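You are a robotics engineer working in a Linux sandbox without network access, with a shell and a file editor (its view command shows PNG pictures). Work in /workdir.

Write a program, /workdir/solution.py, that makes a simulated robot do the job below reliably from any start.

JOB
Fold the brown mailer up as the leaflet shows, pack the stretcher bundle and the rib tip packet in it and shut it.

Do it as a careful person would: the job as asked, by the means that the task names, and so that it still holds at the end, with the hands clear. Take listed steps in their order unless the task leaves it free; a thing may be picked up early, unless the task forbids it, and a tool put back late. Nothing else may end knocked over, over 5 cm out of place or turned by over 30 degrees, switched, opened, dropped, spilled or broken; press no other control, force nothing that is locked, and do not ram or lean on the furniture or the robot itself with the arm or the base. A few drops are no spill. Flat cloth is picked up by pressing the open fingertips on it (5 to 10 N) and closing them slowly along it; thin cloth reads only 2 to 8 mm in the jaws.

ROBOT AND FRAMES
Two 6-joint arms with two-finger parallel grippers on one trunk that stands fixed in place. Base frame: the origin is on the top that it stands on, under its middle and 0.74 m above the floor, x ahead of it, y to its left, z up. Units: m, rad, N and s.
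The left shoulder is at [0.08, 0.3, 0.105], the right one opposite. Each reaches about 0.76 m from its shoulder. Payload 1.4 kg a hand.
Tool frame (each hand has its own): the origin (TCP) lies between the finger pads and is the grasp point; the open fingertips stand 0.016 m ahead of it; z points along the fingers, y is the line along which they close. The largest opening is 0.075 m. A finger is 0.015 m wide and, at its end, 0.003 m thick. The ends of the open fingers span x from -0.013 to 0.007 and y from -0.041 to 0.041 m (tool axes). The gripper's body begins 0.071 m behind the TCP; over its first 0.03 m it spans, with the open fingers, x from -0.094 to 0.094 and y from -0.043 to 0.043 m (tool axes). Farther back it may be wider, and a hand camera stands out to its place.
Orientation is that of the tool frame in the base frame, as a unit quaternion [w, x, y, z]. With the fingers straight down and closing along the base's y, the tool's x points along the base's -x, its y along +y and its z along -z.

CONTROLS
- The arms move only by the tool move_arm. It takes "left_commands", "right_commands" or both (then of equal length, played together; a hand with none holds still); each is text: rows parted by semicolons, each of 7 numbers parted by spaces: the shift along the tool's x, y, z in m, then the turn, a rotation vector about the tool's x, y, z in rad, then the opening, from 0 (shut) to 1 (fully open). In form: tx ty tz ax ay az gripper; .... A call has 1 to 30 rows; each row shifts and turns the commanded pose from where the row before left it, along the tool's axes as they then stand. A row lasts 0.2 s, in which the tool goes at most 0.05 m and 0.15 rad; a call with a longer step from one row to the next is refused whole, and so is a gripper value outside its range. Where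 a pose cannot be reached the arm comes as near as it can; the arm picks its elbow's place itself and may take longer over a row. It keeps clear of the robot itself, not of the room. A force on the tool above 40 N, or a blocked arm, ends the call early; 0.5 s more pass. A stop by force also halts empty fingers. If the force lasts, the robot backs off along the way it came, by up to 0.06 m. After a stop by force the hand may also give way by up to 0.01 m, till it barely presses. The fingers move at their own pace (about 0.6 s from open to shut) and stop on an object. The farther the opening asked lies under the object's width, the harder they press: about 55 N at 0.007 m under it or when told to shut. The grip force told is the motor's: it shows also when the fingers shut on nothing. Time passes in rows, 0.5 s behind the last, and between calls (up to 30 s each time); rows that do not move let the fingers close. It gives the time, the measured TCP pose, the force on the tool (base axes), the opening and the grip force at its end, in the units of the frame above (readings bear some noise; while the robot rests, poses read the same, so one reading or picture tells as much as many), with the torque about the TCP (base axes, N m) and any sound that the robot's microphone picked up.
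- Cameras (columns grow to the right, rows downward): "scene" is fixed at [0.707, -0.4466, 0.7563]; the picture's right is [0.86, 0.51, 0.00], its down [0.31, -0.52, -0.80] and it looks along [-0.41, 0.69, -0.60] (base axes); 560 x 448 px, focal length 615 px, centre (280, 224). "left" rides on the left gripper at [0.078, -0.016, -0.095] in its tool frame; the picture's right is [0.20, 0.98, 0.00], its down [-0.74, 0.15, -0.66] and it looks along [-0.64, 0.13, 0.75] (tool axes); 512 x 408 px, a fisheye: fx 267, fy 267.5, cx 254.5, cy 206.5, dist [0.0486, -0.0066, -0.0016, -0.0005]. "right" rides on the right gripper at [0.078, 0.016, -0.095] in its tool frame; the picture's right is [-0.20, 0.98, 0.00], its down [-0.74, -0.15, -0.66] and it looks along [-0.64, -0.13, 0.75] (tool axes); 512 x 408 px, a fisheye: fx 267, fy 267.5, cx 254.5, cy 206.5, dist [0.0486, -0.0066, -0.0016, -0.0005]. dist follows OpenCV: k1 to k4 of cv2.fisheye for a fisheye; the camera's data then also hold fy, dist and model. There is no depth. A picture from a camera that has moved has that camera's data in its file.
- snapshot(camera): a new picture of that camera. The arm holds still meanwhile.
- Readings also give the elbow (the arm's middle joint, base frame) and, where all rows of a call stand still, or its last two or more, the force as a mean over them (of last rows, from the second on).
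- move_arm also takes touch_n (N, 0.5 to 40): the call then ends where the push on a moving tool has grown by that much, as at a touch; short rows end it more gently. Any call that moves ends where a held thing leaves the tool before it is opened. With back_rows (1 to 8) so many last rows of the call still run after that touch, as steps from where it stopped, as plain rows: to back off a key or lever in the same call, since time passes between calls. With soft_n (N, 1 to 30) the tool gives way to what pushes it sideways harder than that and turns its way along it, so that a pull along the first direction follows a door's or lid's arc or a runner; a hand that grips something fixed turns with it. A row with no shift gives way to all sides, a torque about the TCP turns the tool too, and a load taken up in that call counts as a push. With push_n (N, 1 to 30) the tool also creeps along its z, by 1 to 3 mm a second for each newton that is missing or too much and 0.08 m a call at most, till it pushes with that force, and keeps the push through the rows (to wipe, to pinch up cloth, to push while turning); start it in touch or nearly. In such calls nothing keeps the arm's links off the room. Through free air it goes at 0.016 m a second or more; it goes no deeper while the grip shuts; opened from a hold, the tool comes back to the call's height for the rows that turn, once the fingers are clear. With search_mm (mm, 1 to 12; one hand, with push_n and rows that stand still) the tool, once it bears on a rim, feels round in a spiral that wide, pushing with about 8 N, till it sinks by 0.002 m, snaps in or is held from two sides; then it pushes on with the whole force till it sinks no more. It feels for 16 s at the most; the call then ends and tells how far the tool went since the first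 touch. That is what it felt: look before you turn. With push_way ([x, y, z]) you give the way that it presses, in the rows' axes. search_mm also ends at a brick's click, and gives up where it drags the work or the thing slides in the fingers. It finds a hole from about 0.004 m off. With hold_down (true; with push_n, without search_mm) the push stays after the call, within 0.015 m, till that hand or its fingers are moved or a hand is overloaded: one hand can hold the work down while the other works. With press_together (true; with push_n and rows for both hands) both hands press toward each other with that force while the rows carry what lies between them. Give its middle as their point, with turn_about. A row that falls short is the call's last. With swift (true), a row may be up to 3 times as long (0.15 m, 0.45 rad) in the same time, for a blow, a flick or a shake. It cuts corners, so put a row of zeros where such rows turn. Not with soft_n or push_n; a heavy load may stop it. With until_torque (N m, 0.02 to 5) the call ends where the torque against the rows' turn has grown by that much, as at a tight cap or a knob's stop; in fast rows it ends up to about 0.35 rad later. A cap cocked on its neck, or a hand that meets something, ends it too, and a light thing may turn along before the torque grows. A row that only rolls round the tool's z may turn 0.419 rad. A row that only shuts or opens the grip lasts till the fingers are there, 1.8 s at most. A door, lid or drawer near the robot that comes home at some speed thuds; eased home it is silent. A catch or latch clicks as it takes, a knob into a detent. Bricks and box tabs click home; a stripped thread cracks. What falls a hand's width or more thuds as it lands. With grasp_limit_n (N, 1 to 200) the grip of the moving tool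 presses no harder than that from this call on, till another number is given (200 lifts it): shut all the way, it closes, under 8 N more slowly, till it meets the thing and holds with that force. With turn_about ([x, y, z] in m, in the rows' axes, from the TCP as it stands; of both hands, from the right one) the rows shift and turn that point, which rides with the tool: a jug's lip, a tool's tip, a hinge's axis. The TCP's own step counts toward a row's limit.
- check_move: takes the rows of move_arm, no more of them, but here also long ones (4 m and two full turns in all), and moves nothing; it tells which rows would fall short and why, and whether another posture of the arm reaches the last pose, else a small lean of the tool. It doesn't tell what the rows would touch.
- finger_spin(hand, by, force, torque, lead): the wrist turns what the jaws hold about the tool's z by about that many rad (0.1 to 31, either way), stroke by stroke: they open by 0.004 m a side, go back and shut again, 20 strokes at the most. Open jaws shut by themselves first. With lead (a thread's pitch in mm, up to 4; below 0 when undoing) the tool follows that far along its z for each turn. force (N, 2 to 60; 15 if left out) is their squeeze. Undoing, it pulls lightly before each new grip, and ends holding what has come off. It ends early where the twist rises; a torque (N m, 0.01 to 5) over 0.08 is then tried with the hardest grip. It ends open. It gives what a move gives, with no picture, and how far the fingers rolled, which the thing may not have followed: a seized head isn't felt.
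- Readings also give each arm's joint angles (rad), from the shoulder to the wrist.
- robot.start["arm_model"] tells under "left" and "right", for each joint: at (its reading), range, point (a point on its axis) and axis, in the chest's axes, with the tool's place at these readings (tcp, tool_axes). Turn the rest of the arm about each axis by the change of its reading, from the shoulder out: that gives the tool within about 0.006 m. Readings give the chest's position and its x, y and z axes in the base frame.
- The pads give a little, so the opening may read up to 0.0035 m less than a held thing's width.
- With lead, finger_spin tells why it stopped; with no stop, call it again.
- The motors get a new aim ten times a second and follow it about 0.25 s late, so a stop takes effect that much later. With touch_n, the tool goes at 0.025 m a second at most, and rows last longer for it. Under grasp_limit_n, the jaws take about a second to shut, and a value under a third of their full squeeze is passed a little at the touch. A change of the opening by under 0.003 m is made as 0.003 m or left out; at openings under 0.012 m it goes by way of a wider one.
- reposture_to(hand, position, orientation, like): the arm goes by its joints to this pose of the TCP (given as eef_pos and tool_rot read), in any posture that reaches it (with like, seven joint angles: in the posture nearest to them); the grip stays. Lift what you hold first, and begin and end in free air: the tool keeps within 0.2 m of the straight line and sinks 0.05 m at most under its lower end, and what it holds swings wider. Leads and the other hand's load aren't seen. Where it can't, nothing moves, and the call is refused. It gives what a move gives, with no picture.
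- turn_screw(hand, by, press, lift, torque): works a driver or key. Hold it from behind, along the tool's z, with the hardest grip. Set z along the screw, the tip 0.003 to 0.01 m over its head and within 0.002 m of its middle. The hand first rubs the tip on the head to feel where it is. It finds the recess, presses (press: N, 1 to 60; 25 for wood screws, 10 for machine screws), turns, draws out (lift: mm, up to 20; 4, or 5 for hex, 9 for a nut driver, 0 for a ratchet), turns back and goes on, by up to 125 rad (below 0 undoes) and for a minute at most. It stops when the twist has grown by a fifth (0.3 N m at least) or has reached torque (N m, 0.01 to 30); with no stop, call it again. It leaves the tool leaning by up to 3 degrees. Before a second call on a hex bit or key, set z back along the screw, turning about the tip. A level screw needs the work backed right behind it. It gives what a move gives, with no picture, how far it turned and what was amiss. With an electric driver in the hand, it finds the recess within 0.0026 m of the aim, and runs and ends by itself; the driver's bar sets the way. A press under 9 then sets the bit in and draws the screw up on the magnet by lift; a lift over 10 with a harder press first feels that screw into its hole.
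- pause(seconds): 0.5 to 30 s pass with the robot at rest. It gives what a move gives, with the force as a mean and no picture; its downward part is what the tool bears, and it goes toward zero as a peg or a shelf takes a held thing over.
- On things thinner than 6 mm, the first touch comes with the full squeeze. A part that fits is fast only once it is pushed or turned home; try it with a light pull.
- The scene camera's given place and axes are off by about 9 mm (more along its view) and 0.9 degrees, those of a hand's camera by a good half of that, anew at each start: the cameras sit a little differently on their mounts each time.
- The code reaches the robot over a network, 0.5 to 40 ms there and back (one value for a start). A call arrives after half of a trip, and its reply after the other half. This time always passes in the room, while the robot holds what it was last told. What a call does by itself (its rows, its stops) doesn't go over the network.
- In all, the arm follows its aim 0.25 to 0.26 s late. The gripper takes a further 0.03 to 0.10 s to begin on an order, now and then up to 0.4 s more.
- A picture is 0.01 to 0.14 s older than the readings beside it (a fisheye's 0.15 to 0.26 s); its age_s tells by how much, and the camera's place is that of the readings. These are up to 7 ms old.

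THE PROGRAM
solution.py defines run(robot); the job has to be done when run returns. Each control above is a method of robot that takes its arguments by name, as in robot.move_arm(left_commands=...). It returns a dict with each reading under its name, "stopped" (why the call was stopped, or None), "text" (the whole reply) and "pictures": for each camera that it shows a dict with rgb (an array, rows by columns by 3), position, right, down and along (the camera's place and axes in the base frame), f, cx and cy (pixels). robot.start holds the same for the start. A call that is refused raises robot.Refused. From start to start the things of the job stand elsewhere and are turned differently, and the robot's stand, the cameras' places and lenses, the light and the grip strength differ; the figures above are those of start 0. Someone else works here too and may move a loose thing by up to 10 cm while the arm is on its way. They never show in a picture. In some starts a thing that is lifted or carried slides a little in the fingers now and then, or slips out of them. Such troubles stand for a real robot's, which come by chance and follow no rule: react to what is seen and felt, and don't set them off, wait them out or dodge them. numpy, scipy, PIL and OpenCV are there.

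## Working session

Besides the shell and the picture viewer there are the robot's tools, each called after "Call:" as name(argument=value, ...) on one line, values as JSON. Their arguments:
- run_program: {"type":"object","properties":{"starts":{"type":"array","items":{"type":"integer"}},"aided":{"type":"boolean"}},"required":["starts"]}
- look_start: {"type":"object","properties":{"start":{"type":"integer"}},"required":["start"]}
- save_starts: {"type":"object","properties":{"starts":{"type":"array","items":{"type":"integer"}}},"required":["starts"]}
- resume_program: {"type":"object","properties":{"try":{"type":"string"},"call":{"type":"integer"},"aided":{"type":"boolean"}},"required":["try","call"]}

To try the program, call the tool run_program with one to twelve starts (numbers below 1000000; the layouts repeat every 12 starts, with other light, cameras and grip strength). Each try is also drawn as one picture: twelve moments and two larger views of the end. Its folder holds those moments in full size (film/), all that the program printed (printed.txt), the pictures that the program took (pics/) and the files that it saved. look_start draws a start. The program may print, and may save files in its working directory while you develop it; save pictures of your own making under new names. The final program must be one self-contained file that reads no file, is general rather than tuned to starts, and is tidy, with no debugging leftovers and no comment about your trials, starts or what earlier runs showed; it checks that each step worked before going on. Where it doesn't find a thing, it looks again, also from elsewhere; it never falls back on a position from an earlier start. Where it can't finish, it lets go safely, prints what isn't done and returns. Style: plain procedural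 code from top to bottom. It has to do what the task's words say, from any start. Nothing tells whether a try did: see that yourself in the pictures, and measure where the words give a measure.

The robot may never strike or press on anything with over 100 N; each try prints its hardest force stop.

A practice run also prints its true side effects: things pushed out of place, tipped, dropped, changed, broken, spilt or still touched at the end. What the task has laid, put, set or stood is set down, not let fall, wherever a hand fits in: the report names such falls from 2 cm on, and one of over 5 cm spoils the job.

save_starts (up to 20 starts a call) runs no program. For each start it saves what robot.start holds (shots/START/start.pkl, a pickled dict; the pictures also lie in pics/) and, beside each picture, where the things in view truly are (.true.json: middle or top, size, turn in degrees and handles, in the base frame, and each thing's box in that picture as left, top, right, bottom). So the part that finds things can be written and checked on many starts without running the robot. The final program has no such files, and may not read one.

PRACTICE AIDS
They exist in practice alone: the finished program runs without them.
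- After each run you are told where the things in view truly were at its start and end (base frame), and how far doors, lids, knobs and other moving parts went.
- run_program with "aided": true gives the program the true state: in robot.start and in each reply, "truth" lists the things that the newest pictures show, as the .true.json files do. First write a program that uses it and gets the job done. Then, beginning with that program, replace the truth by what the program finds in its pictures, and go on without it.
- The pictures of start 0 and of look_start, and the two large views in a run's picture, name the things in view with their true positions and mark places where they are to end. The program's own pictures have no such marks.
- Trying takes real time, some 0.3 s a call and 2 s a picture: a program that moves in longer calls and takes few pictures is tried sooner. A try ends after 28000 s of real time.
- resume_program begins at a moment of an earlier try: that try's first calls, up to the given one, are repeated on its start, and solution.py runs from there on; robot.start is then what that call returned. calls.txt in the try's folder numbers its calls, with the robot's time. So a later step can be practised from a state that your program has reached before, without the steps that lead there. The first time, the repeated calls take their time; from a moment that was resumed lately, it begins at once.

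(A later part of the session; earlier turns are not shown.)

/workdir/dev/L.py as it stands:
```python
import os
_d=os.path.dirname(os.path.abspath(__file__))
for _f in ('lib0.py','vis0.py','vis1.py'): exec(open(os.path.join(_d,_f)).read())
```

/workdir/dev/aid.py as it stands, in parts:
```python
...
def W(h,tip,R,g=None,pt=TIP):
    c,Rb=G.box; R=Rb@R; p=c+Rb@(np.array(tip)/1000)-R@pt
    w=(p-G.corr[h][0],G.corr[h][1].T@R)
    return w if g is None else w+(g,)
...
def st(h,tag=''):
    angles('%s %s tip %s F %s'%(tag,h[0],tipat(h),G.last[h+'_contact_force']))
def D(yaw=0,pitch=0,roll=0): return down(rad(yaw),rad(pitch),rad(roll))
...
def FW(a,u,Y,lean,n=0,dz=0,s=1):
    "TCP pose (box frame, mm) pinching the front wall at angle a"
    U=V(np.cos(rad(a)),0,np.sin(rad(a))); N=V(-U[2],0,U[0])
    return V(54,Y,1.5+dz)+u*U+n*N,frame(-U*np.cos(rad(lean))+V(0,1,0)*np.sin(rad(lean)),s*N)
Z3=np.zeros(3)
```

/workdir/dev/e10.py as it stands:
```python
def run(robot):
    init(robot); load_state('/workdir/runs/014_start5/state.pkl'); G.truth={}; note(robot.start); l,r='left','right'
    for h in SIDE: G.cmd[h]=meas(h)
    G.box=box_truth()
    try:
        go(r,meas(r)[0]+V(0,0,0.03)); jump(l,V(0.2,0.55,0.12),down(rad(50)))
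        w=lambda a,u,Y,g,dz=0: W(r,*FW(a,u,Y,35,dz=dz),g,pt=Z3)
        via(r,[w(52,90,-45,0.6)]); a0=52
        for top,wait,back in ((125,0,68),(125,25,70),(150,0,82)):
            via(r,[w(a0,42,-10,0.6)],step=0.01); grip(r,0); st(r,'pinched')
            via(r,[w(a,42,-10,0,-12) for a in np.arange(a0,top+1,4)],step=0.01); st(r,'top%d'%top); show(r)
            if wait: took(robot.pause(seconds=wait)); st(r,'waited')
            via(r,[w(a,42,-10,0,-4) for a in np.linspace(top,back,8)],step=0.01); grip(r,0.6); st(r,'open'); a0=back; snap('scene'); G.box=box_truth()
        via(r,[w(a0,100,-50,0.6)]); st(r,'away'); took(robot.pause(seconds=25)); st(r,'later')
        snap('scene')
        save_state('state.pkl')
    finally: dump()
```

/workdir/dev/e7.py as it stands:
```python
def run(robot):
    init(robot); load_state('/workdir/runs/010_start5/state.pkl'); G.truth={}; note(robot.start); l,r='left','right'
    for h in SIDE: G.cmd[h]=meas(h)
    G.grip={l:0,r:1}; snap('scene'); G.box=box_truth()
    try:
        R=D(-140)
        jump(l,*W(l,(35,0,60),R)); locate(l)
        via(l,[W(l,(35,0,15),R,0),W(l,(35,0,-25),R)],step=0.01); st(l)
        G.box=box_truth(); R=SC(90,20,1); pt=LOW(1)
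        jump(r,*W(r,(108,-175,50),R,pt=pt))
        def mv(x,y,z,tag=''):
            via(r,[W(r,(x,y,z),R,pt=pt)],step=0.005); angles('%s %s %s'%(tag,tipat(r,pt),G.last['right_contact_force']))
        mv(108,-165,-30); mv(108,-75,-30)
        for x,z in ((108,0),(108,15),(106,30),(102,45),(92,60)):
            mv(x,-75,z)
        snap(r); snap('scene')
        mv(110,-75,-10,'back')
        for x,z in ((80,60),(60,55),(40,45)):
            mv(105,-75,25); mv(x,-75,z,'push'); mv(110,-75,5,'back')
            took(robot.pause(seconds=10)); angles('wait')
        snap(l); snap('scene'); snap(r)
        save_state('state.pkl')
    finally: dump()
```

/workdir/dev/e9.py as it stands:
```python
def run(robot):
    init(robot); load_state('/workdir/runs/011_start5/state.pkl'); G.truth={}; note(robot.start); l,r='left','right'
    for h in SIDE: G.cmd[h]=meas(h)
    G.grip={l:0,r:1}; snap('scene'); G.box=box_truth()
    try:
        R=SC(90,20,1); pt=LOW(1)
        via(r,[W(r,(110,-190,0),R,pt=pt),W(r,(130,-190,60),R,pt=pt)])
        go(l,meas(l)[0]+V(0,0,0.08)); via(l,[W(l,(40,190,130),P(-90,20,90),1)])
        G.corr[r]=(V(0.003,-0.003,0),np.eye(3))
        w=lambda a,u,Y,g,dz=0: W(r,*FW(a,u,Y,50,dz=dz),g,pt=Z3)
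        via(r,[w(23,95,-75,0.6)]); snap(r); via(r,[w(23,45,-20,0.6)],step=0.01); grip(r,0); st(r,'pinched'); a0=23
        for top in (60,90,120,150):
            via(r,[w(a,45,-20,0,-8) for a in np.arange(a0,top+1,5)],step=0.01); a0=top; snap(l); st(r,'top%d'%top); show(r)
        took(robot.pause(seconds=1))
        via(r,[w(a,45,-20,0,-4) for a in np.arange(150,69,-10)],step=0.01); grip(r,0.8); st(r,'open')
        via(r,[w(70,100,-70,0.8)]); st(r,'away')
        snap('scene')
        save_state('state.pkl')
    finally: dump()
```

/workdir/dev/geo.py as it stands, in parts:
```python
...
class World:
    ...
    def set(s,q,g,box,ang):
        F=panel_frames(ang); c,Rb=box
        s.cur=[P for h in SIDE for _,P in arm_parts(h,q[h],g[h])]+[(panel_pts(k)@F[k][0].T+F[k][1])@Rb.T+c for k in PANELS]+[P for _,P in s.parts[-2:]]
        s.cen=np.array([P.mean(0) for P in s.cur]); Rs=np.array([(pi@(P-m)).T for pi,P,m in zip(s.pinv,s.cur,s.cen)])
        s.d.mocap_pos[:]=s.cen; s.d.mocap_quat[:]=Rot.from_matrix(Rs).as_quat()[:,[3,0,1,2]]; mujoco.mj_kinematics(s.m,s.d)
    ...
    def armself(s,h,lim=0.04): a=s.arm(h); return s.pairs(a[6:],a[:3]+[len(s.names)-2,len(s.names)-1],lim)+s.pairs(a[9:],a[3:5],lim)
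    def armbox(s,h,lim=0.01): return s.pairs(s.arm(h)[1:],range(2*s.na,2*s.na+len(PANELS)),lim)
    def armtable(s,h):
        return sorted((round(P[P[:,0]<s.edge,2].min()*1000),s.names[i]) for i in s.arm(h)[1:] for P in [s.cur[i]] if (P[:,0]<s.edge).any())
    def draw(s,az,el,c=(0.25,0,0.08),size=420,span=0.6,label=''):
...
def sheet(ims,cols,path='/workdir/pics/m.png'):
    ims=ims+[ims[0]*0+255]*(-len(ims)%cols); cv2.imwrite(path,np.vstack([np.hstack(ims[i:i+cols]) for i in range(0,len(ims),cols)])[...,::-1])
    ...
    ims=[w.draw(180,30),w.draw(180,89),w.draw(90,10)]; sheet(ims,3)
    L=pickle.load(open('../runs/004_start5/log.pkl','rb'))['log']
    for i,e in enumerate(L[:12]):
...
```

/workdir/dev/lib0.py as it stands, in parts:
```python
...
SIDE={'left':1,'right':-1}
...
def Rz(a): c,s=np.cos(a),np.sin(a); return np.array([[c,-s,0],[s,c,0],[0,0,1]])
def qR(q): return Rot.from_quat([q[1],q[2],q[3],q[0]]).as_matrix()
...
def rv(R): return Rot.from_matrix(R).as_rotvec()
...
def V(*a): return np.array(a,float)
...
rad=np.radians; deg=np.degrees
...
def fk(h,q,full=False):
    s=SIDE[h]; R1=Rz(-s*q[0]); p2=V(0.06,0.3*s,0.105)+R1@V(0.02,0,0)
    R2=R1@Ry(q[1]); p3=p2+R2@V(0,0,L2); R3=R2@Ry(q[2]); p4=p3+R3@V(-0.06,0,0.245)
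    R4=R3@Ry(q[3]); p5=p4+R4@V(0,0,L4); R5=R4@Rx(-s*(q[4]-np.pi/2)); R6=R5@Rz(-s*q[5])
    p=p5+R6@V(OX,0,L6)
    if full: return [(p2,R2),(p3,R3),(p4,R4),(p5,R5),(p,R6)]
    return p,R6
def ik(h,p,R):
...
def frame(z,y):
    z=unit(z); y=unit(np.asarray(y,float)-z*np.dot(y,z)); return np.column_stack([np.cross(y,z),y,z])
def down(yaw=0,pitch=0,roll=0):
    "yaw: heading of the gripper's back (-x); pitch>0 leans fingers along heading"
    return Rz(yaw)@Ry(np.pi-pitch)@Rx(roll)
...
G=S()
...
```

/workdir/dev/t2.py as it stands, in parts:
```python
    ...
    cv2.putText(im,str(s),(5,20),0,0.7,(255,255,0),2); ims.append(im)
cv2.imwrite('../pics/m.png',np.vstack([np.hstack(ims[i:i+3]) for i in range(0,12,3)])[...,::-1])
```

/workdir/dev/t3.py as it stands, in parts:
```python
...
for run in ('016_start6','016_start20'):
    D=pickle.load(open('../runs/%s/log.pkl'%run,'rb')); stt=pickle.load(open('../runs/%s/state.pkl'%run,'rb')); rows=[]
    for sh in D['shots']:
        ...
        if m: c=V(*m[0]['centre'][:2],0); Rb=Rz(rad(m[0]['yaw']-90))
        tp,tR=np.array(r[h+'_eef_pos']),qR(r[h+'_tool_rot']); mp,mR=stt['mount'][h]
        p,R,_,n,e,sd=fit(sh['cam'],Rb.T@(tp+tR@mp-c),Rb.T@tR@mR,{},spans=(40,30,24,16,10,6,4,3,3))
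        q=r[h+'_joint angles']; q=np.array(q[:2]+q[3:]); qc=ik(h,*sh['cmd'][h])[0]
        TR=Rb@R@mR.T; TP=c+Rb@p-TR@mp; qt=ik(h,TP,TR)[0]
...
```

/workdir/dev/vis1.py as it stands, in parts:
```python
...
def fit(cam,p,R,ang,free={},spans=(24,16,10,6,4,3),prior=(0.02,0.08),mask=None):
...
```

```bash
cd /workdir/dev
cat > t5.py <<'EOF'
from geo import *
G.corr={h:(np.zeros(3),np.eye(3)) for h in SIDE}
for edge in (0.3,0.36,0.425):
  for y0 in (0.08,0.14,0.2):
    line=[]
    for th in (-40,-30,-20,-10,0,10,25):
        best=(-9,)
        for L in (40,50,60,70,80):
          for Y in (-60,0,60):
            Rb=Rz(rad(th)); t,R=FW(15,42,Y,L); t=V(96,Y,0)/1000
            low=np.array([Rb@(t+R@V(x,0,z)) for x,z in ((0.007,0.016),(-0.004,0.016),(0.007,-0.07),(0.097,-0.1))])
            c=V(edge+0.010-low[:,0].min(),y0,0); G.box=(c,Rb)
            if c[0]>edge-0.02: continue
            m=min(ik('right',*W('right',FW(0,u,Y-d,L)[0],R,pt=Z3))[1] for u,d in ((42,0),(80,30)))
            best=max(best,(round(m,2),L,Y,round((edge-c[0])*1000)))
        line.append('%d:%s'%(th,str(best).replace('np.float64','').replace(' ','')))
    print(edge,y0,' '.join(line))
EOF
python3 t5.py
```

```text
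0.3 0.08 -40:((0.27),40,60,24) -30:((0.28),50,60,25) -20:((0.29),60,60,24) -10:((0.19),60,60,39) 0:((0.19),70,60,31) 10:((0.11),80,0,30) 25:((0.04),80,60,32)
0.3 0.14 -40:((0.36),40,60,24) -30:((0.38),50,60,25) -20:((0.39),60,60,24) -10:((0.27),60,60,39) 0:((0.28),70,60,31) 10:((0.21),80,0,30) 25:((0.05),80,0,57)
0.3 0.2 -40:((0.46),40,60,24) -30:((0.47),50,60,25) -20:((0.48),60,60,24) -10:((0.35),60,60,39) 0:((0.28),70,0,31) 10:((0.3),80,0,30) 25:((0.06),80,-60,83)
0.36 0.08 -40:((0.23),40,60,24) -30:((0.24),50,60,25) -20:((0.24),60,60,24) -10:((0.15),60,60,39) 0:((0.15),70,60,31) 10:((0.06),80,0,30) 25:((-1.33),80,60,32)
0.36 0.14 -40:((0.32),40,60,24) -30:((0.32),50,60,25) -20:((0.34),60,60,24) -10:((0.22),60,60,39) 0:((0.15),70,0,31) 10:((0.15),80,0,30) 25:((-0.94),80,60,32)
0.36 0.2 -40:((0.4),40,60,24) -30:((0.38),50,60,25) -20:((0.23),60,60,24) -10:((0.22),60,0,29) 0:((0.15),70,-60,31) 10:((0.15),80,-60,41) 25:((-0.99),80,0,57)
0.425 0.08 -40:((0.21),40,60,24) -30:((0.21),50,60,25) -20:((0.15),60,60,24) -10:((-0.6),60,60,39) 0:((-0.56),70,60,31) 10:((-0.47),80,0,30) 25:((-2.93),80,-60,83)
0.425 0.14 -40:((0.09),40,60,24) -30:((0.02),50,60,25) -20:((-0.15),60,60,24) -10:((-0.6),60,0,29) 0:((-0.56),70,0,31) 10:((-0.46),80,-60,41) 25:((-2.49),80,60,32)
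0.425 0.2 -40:((-0.32),40,60,24) -30:((-0.44),50,60,25) -20:((-0.59),60,60,24) -10:((-0.74),60,0,29) 0:((-0.56),70,-60,31) 10:((-0.64),80,-60,41) 25:((-2.41),80,0,57)
```

```bash
cd /workdir/dev; cat > t6.py <<'EOF'
from geo import *
G.corr={h:(np.zeros(3),np.eye(3)) for h in SIDE}; w=World(); w.edge=0.3
def BW(a,u,Y,lean,s=1):
    U=V(-np.cos(rad(a)),0,np.sin(rad(a))); N=V(U[2],0,-U[0])
    return V(-54,Y,1.5)+u*U,frame(-U*np.cos(rad(lean))+V(0,1,0)*np.sin(rad(lean)),-s*N)
ql=ik('left',V(0.2,0.55,0.12),down(rad(50)))[0]; ims=[]
for (x,y,th) in ((0.24,0.1,0),(0.24,0.1,25),(0.24,0.1,-25),(0.24,0.0,50)):
  G.box=(V(x,y,0),Rz(rad(th))); print(x,y,th)
  for L,u,Y in ((50,48,-128),):
    for a in (35,50,90,120,150):
        qr,mr=ik('right',*W('right',*BW(a,u,Y,L),pt=Z3))
        w.set({'left':ql,'right':qr},{'left':0,'right':0.04},G.box,{'bw':a,'fw':85}); print('  ',a,round(mr,2),deg(qr).round(),[p for p in w.armbox('right') if p[1][2]!='f'][:2],w.armtable('right')[:1],w.armself('right')[:1])
        if th==0: ims.append(w.draw(120,30,span=0.7))
sheet(ims,5)
EOF
python3 t6.py
```

```text
0.24 0.1 0
   35 0.06 [ 99.  -6. 172. -47. 130. -42.] [(-4, 'R.plate', 'llw')] [(-1, 'R.cam')] [(-13, 'R.plate', 'trunk')]
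   50 0.14 [ 88. -23. 167. -22. 113. -34.] [(-4, 'R.plate', 'llw')] [(10, 'R.cam')] [(0, 'R.f2+', 'trunk')]
   90 0.46 [ 54. -18. 149.   6.  63. -25.] [(-4, 'R.plate', 'llw')] [(34, 'R.f0+')] []
   120 0.61 [ 38.   4. 132.  22.  37. -27.] [(-4, 'R.plate', 'llw')] [(28, 'R.f0-')] []
   150 0.3 [ 31.  32. 111.  52.  19. -40.] [(-4, 'R.plate', 'llw'), (5, 'R.plate', 'liw')] [(8, 'R.plate')] []
0.24 0.1 25
   35 -0.09 [ 51. -18. 180. -48.  62. -74.] [(-4, 'R.plate', 'llw')] [(-1, 'R.cam')] [(-4, 'R.j4', 'R.sh')]
   50 0.15 [ 46. -25. 166. -15.  55. -71.] [(-4, 'R.plate', 'llw')] [(10, 'R.cam')] []
   90 0.69 [ 37.   4. 125.  37.  41. -72.] [(-4, 'R.plate', 'llw')] [(34, 'R.f0+')] []
   120 0.23 [ 34.  34.  91.  75.  36. -77.] [(-4, 'R.plate', 'llw')] [(28, 'R.f0-')] []
   150 -0.47 [ 33.  67.  53. 115.  34. -83.] [(-4, 'R.plate', 'llw'), (5, 'R.plate', 'liw')] [(15, 'R.f0-')] []
0.24 0.1 -25
   35 0.38 [110.  17. 133.   7. 156.   2.] [(-4, 'R.plate', 'llw')] [(-1, 'R.cam')] [(-51, 'R.plate', 'trunk')]
   50 0.59 [106.   5. 138.   5. 144.   4.] [(-4, 'R.plate', 'llw')] [(10, 'R.cam')] [(-35, 'R.j6', 'pole')]
   90 0.45 [ 81. -17. 149.  -1. 102.  10.] [(-4, 'R.plate', 'llw')] [(34, 'R.f0+')] [(35, 'R.plate', 'trunk')]
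   120 0.35 [ 56. -15. 155. -12.  64.  18.] [(-4, 'R.plate', 'llw')] [(28, 'R.f0-')] []
   150 0.3 [ 39.  10. 158. -42.  33.  35.] [(-4, 'R.plate', 'llw'), (5, 'R.plate', 'liw')] [(8, 'R.plate')] []
0.24 0.0 50
   35 -0.88 [ -1.  17. 135.  64.  27. 169.] [(-4, 'R.plate', 'llw')] [(16, 'R.plate')] []
   50 -0.9 [   5.   12.  129.   67.   34. -169.] [(-4, 'R.plate', 'llw')] [(24, 'R.f0+')] []
   90 -0.25 [  19.   27.   97.   87.   49. -133.] [(-4, 'R.plate', 'llw')] [(34, 'R.f0+')] []
   120 -0.42 [  26.   53.   63.  112.   55. -115.] [(-4, 'R.plate', 'llw')] [(71, 'R.sh')] []
   150 -1.01 [  29.   88.   14.  146.   59. -102.] [(-19, 'R.plate', 'llw'), (-3, 'R.plate', 'lfe')] [(16, 'R.f0-')] [(35, 'R.plate', 'R.elbow')]
```

View /workdir/pics/m.png

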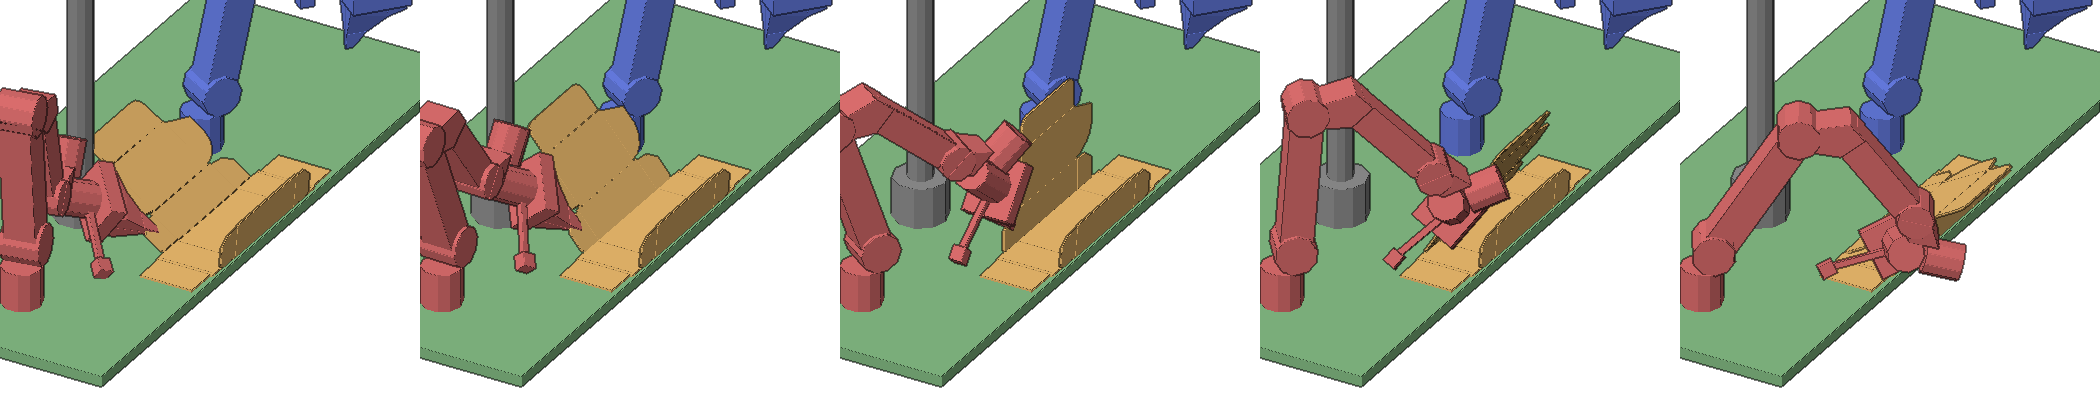

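```bash
cd /workdir/dev; cat > t7.py <<'EOF'
from L import *
def jac(h,q):
    p,R=fk(h,q); J=np.zeros((6,6))
    for j in range(6):
        p2,R2=fk(h,q+1e-6*np.eye(6)[j]); J[:,j]=np.r_[p2-p,rv(R2@R.T)]/1e-6
    return J
X=[];Y=[]
for run in ('004_start5','010_start5','011_start5','013_start5','014_start5','015_start5'):
    for e in pickle.load(open('../runs/%s/log.pkl'%run,'rb'))['log']:
        r=e['r']
        if r['stopped'] or any('reach' in k or 'still' in k for k in r): continue
        for h in SIDE:
            q=r[h+'_joint angles']; q=np.array(q[:2]+q[3:]); qc,m=ik(h,*e['cmd'][h]); qm=ik(h,np.array(r[h+'_eef_pos']),qR(r[h+'_tool_rot']))[0]
            if np.abs(qm-qc).max()<0.004 or m<0.02: continue
            X.append(qm-qc); Y.append(jac(h,q).T@np.r_[r[h+'_contact_force'],r[h+'_moment']])
X=np.array(X);Y=np.array(Y); print(len(X))
for j in range(6):
    k=(X[:,j]@Y[:,j])/(X[:,j]@X[:,j]); print(j,'k %.1f'%k,'res %.2f'%np.std(Y[:,j]-k*X[:,j]),'range',X[:,j].min().round(3),X[:,j].max().round(3),'corr %.2f'%np.corrcoef(X[:,j],Y[:,j])[0,1],'median|tau| %.2f'%np.median(np.abs(Y[:,j])))
import matplotlib; matplotlib.use('Agg'); import matplotlib.pyplot as plt
f,a=plt.subplots(1,6,figsize=(18,3))
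for j in range(6): a[j].plot(X[:,j],Y[:,j],'.'); a[j].grid()
plt.tight_layout(); plt.savefig('../pics/m.png',dpi=80)
EOF
python3 t7.py
```

```text
241
0 k 2.0 res 0.75 range -0.317 0.047 corr 0.17 median|tau| 0.19
1 k 0.7 res 1.89 range -0.77 0.081 corr -0.07 median|tau| 0.39
2 k 2.3 res 1.66 range -0.069 0.35 corr 0.29 median|tau| 0.85
3 k 1.2 res 0.62 range -0.073 0.66 corr 0.17 median|tau| 0.44
4 k 2.3 res 0.46 range -0.153 0.138 corr 0.32 median|tau| 0.23
5 k 0.1 res 0.15 range -0.593 0.043 corr 0.10 median|tau| 0.07Traceback (most recent call last):
  File "/workdir/dev/t7.py", line 19, in <module>
    import matplotlib; matplotlib.use('Agg'); import matplotlib.pyplot as plt
    ^^^^^^^^^^^^^^^^^
ModuleNotFoundError: No module named 'matplotlib'
```

View /workdir/pics/m.png

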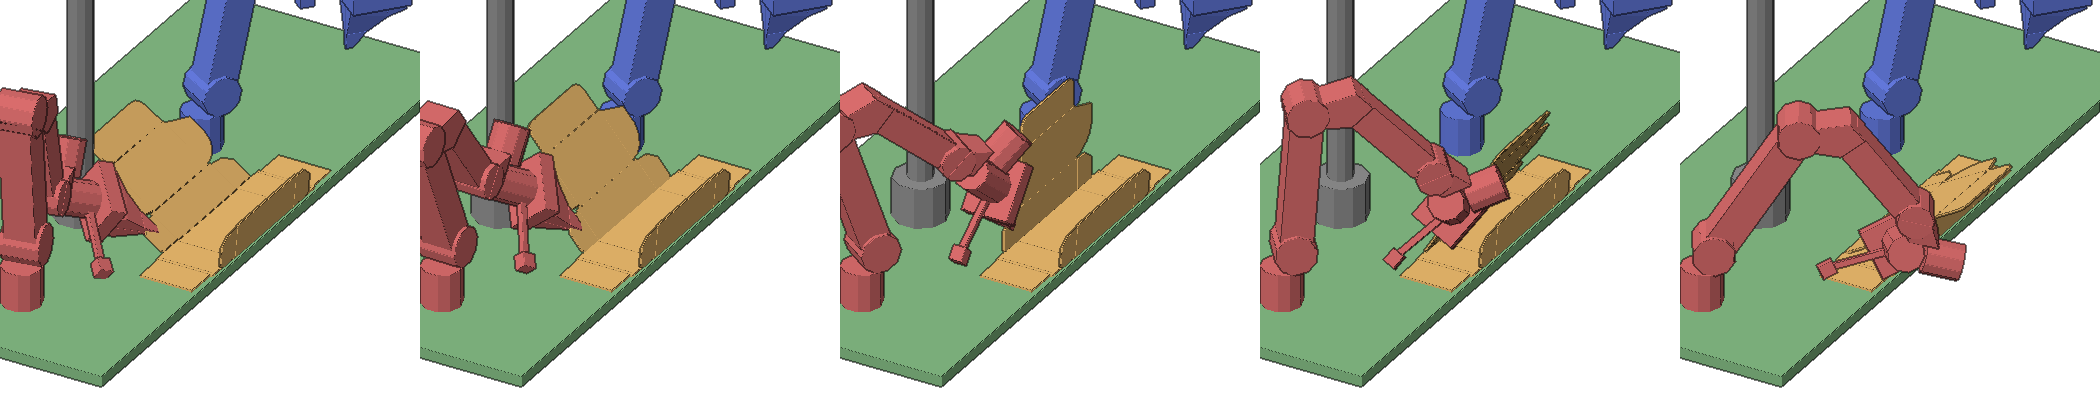

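```bash
cd /workdir/dev; sed -i '/^import matplotlib/,$d' t7.py; cat >> t7.py <<'EOF'
ok=np.abs(X).max(1)<0.2
for j in range(6):
    x,y=X[ok,j],Y[ok,j]; o=np.argsort(x); print(j,' '.join('%.3f:%.2f'%(np.median(x[b]),np.median(y[b])) for b in np.array_split(o,12)),'| ext',[(round(x[i],3),round(y[i],2)) for i in (o[0],o[1],o[-2],o[-1])].__repr__().replace('np.float64',''))
EOF
python3 t7.py | tail -6
```

```text
0 -0.012:-0.58 -0.005:-0.10 -0.003:0.14 -0.001:-0.00 -0.001:0.15 -0.000:0.05 -0.000:0.07 0.001:0.10 0.003:0.12 0.006:0.40 0.009:0.55 0.015:1.03 | ext [((-0.037), (-2.84)), ((-0.032), (-2.79)), ((0.024), (2.48)), ((0.047), (1.31))]
1 -0.054:-4.37 -0.052:-4.48 -0.051:-3.75 -0.015:-0.66 -0.009:0.21 -0.005:0.07 0.002:0.10 0.005:-0.13 0.006:-0.10 0.010:-0.19 0.022:1.16 0.040:0.84 | ext [((-0.055), (-4.6)), ((-0.054), (-4.65)), ((0.05), (0.46)), ((0.081), (-0.42))]
2 -0.045:-3.66 -0.040:-3.38 -0.036:-2.98 -0.022:0.25 -0.009:-0.60 -0.003:-0.90 -0.002:-0.81 -0.000:-0.44 0.004:0.72 0.008:0.79 0.017:1.13 0.025:0.82 | ext [((-0.069), (-2.75)), ((-0.047), (-4.44)), ((0.059), (0.75)), ((0.065), (0.46))]
3 -0.024:-0.06 -0.006:0.18 -0.003:0.31 -0.003:-0.51 -0.002:-0.51 -0.000:-0.55 0.005:0.06 0.021:0.45 0.041:0.22 0.076:0.35 0.081:0.33 0.094:0.88 | ext [((-0.073), (-1.32)), ((-0.073), (0.3)), ((0.132), (1.19)), ((0.137), (1.33))]
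4 -0.046:-0.46 -0.023:-0.29 -0.015:-0.15 -0.013:-0.03 -0.011:-0.10 -0.011:-0.05 -0.005:0.07 0.003:-0.06 0.005:-0.05 0.015:0.21 0.020:-0.39 0.055:1.31 | ext [((-0.105), (-1.54)), ((-0.101), (-1.49)), ((0.134), (1.76)), ((0.138), (1.6))]
5 -0.029:-0.40 -0.013:0.03 -0.005:0.01 -0.004:-0.02 -0.003:-0.01 -0.003:-0.01 -0.002:-0.03 0.000:0.07 0.003:0.07 0.006:0.05 0.017:0.10 0.021:0.07 | ext [((-0.069), (0.27)), ((-0.068), (-0.7)), ((0.032), (0.05)), ((0.043), (0.15))]
```

```bash
cd /workdir && ls dev runs && cat dev/lib0.py
```

```text
dev:
L.py
aid.py
body.py
calib.pkl
e1.py
e10.py
e11.py
e2.py
e3.py
e4.py
e5.py
e6.py
e7.py
e8.py
e9.py
geo.py
hinge.py
lib0.py
mk.sh
mont.py
r2.py
r3.py
r4.py
r5.py
r6.py
r7.py
r8.py
rect.py
t1.py
t2.py
t3.py
t4.py
t5.py
t6.py
t7.py
vis0.py
vis1.py

runs:
002_start1
003_start5
004_start5
005_start5
006_start8
007_start8
008_start8
009_start5
010_start5
011_start5
012_start5
013_start5
014_start5
015_start5
016_start20
016_start6
import numpy as np, time, json, pickle, cv2
from scipy.spatial.transform import Rotation as Rot
SIDE={'left':1,'right':-1}
QLO=np.array([-2.583,-1.536,0.035,-1.536,0.035,-2.059]); QHI=np.array([3.019,2.059,3.054,1.536,3.107,2.059])
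def Rx(a): c,s=np.cos(a),np.sin(a); return np.array([[1,0,0],[0,c,-s],[0,s,c]])
def Ry(a): c,s=np.cos(a),np.sin(a); return np.array([[c,0,s],[0,1,0],[-s,0,c]])
def Rz(a): c,s=np.cos(a),np.sin(a); return np.array([[c,-s,0],[s,c,0],[0,0,1]])
def qR(q): return Rot.from_quat([q[1],q[2],q[3],q[0]]).as_matrix()
def Rq(R): q=Rot.from_matrix(R).as_quat(); return [q[3],q[0],q[1],q[2]]
def rv(R): return Rot.from_matrix(R).as_rotvec()
def vr(v): return Rot.from_rotvec(v).as_matrix()
def V(*a): return np.array(a,float)
def unit(v): v=np.asarray(v,float); return v/np.linalg.norm(v)
rad=np.radians; deg=np.degrees
L2=0.264; L3=np.hypot(0.245,0.06); A3=np.arctan2(0.06,0.245); L4=0.074; L6=0.1663; OX=0.044
def fk(h,q,full=False):
    s=SIDE[h]; R1=Rz(-s*q[0]); p2=V(0.06,0.3*s,0.105)+R1@V(0.02,0,0)
    R2=R1@Ry(q[1]); p3=p2+R2@V(0,0,L2); R3=R2@Ry(q[2]); p4=p3+R3@V(-0.06,0,0.245)
    R4=R3@Ry(q[3]); p5=p4+R4@V(0,0,L4); R5=R4@Rx(-s*(q[4]-np.pi/2)); R6=R5@Rz(-s*q[5])
    p=p5+R6@V(OX,0,L6)
    if full: return [(p2,R2),(p3,R3),(p4,R4),(p5,R5),(p,R6)]
    return p,R6
def ik(h,p,R):
    s=SIDE[h]; W=p-R@V(OX,0,L6); d=W-V(0.06,0.3*s,0.105)
    yaw=np.arctan2(d[1],d[0]); M=Rz(-yaw)@R
    pitch=np.arctan2(M[0,2],M[2,2])%(2*np.pi)
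    N=Ry(-pitch)@M; b=np.arctan2(-N[1,2],N[2,2]); K=Rx(-b)@N; c=np.arctan2(K[1,0],K[0,0])
    r=np.hypot(d[0],d[1])-0.02-L4*np.sin(pitch); z=d[2]-L4*np.cos(pitch)
    cs=(r*r+z*z-L2*L2-L3*L3)/(2*L2*L3)
    e=np.arccos(np.clip(cs,-1,1)); q2=np.arctan2(r,z)-np.arctan2(L3*np.sin(e),L2+L3*np.cos(e)); q3=e+A3
    q=V(-s*yaw,q2,q3,pitch-q2-q3,np.pi/2-s*b,-s*c)
    m=min((q-QLO).min(),(QHI-q).min(),(0.97-cs)*2)
    return q,m
def frame(z,y):
    z=unit(z); y=unit(np.asarray(y,float)-z*np.dot(y,z)); return np.column_stack([np.cross(y,z),y,z])
def down(yaw=0,pitch=0,roll=0):
    "yaw: heading of the gripper's back (-x); pitch>0 leans fingers along heading"
    return Rz(yaw)@Ry(np.pi-pitch)@Rx(roll)
class S: pass
G=S()
def init(robot):
    G.r=robot; G.last=robot.start; G.cmd={}; G.grip={}; G.log=[]; G.n=0; G.truth={}; G.shots=[]
    for h in SIDE:
        G.cmd[h]=meas(h); G.grip[h]=min(1.0,robot.start[h+'_width']/0.075)
    note(robot.start)
def note(r):
    for t in r.get('truth',[]) or []: G.truth[t['name']]=t
def meas(h):
    return np.array(G.last[h+'_eef_pos']),qR(G.last[h+'_tool_rot'])
def joints(h):
    q=G.last[h+'_joint angles']; return np.array(q[:2]+q[3:])
def took(r):
    G.last=r; G.n+=1; note(r)
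    G.log.append(dict(r={k:v for k,v in r.items() if k not in('pictures','text')},cmd=dict(G.cmd),grip=dict(G.grip)))
    for k,v in r.items():
        if v and ('reach' in k or k in('stopped',) or 'sound' in k or 'heard' in k): print('  !',G.n,k,str(v)[:200])
def steps(a,b,step,turn):
    n=int(max(1,np.ceil(np.linalg.norm(b[0]-a[0])/step),np.ceil(np.linalg.norm(rv(a[1].T@b[1]))/turn)))
    w=rv(a[1].T@b[1])
    return [(a[0]+(b[0]-a[0])*i/n,a[1]@vr(w*i/n)) for i in range(1,n+1)]
def play(paths,**kw):
    "paths: hand -> list of (p,R[,grip])"
    n=max(len(p) for p in paths.values())
    for i0 in range(0,n,30):
        a={}
        for h,path in paths.items():
            rows=[]
            for i in range(i0,min(n,i0+30)):
                w=path[min(i,len(path)-1)]; p0,R0=G.cmd[h]
                if len(w)>2: G.grip[h]=w[2]
                rows.append(' '.join('%.5f'%v for v in [*(R0.T@(w[0]-p0)),*rv(R0.T@w[1]),G.grip[h]]))
                G.cmd[h]=(np.array(w[0]),w[1])
            a[h+'_commands']=';'.join(rows)
        r=G.r.move_arm(**a,**kw); took(r)
        short=[h for h in paths if any(k.startswith(h) and 'reach' in k for k in r)]
        if r['stopped'] or short:
            for h in paths: G.cmd[h]=meas(h)
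            break
    return r
def path(h,way,step=0.04,turn=0.14):
    out=[]; a=G.cmd[h]
    for w in way:
        R=a[1] if w[1] is None else w[1]
        seg=steps(a,(np.array(w[0]),R),step,turn)
        out+=[s+tuple(w[2:]) for s in seg]; a=seg[-1]
    return out
def go(h,p,R=None,grip=None,step=0.04,turn=0.14,**kw):
    return play({h:path(h,[(p,R) if grip is None else (p,R,grip)],step,turn)},**kw)
def via(h,way,step=0.04,turn=0.14,**kw): return play({h:path(h,way,step,turn)},**kw)
def jump(h,p,R):
    r=G.r.reposture_to(hand=h,position=[float(v) for v in p],orientation=[float(v) for v in Rq(R)]); G.cmd[h]=(np.array(p),R); took(r); return r
def grip(h,g,**kw): return play({h:[G.cmd[h]+(g,)]},**kw)
def snap(c):
    r=G.r.snapshot(camera=c); G.n+=1; note(r); cam=r['pictures'][c]
    G.shots.append(dict(n=G.n,name=c,cam=cam,last={k:v for k,v in G.last.items() if k not in('pictures','text')},truth=r.get('truth'),cmd=dict(G.cmd)))
    return cam
def show(h,tag=''):
    p,R=meas(h); c=G.cmd[h]
    print(G.n,tag,h[0],'p',np.round(p*1000).astype(int),'err',np.round((p-c[0])*1000,1),np.round(deg(rv(R@c[1].T)),1),'F',G.last[h+'_contact_force'],'w',G.last[h+'_width'])
def angles(tag=''):
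    T=G.truth; m=T.get('brown mailer')
    now={t['name'] for t in G.last.get('truth',[])}
    print(G.n,tag,'box',m['centre'],m['yaw'],m['tilt'],' '.join('%s=%.0f'%(''.join(w[0] for w in n.split()[2:]),t['now']) for n,t in sorted(T.items()) if 'now' in t and n.startswith('brown') and abs(t['now'])>0.9))
def dump(): pickle.dump(dict(log=G.log,shots=G.shots),open('log.pkl','wb'))
```

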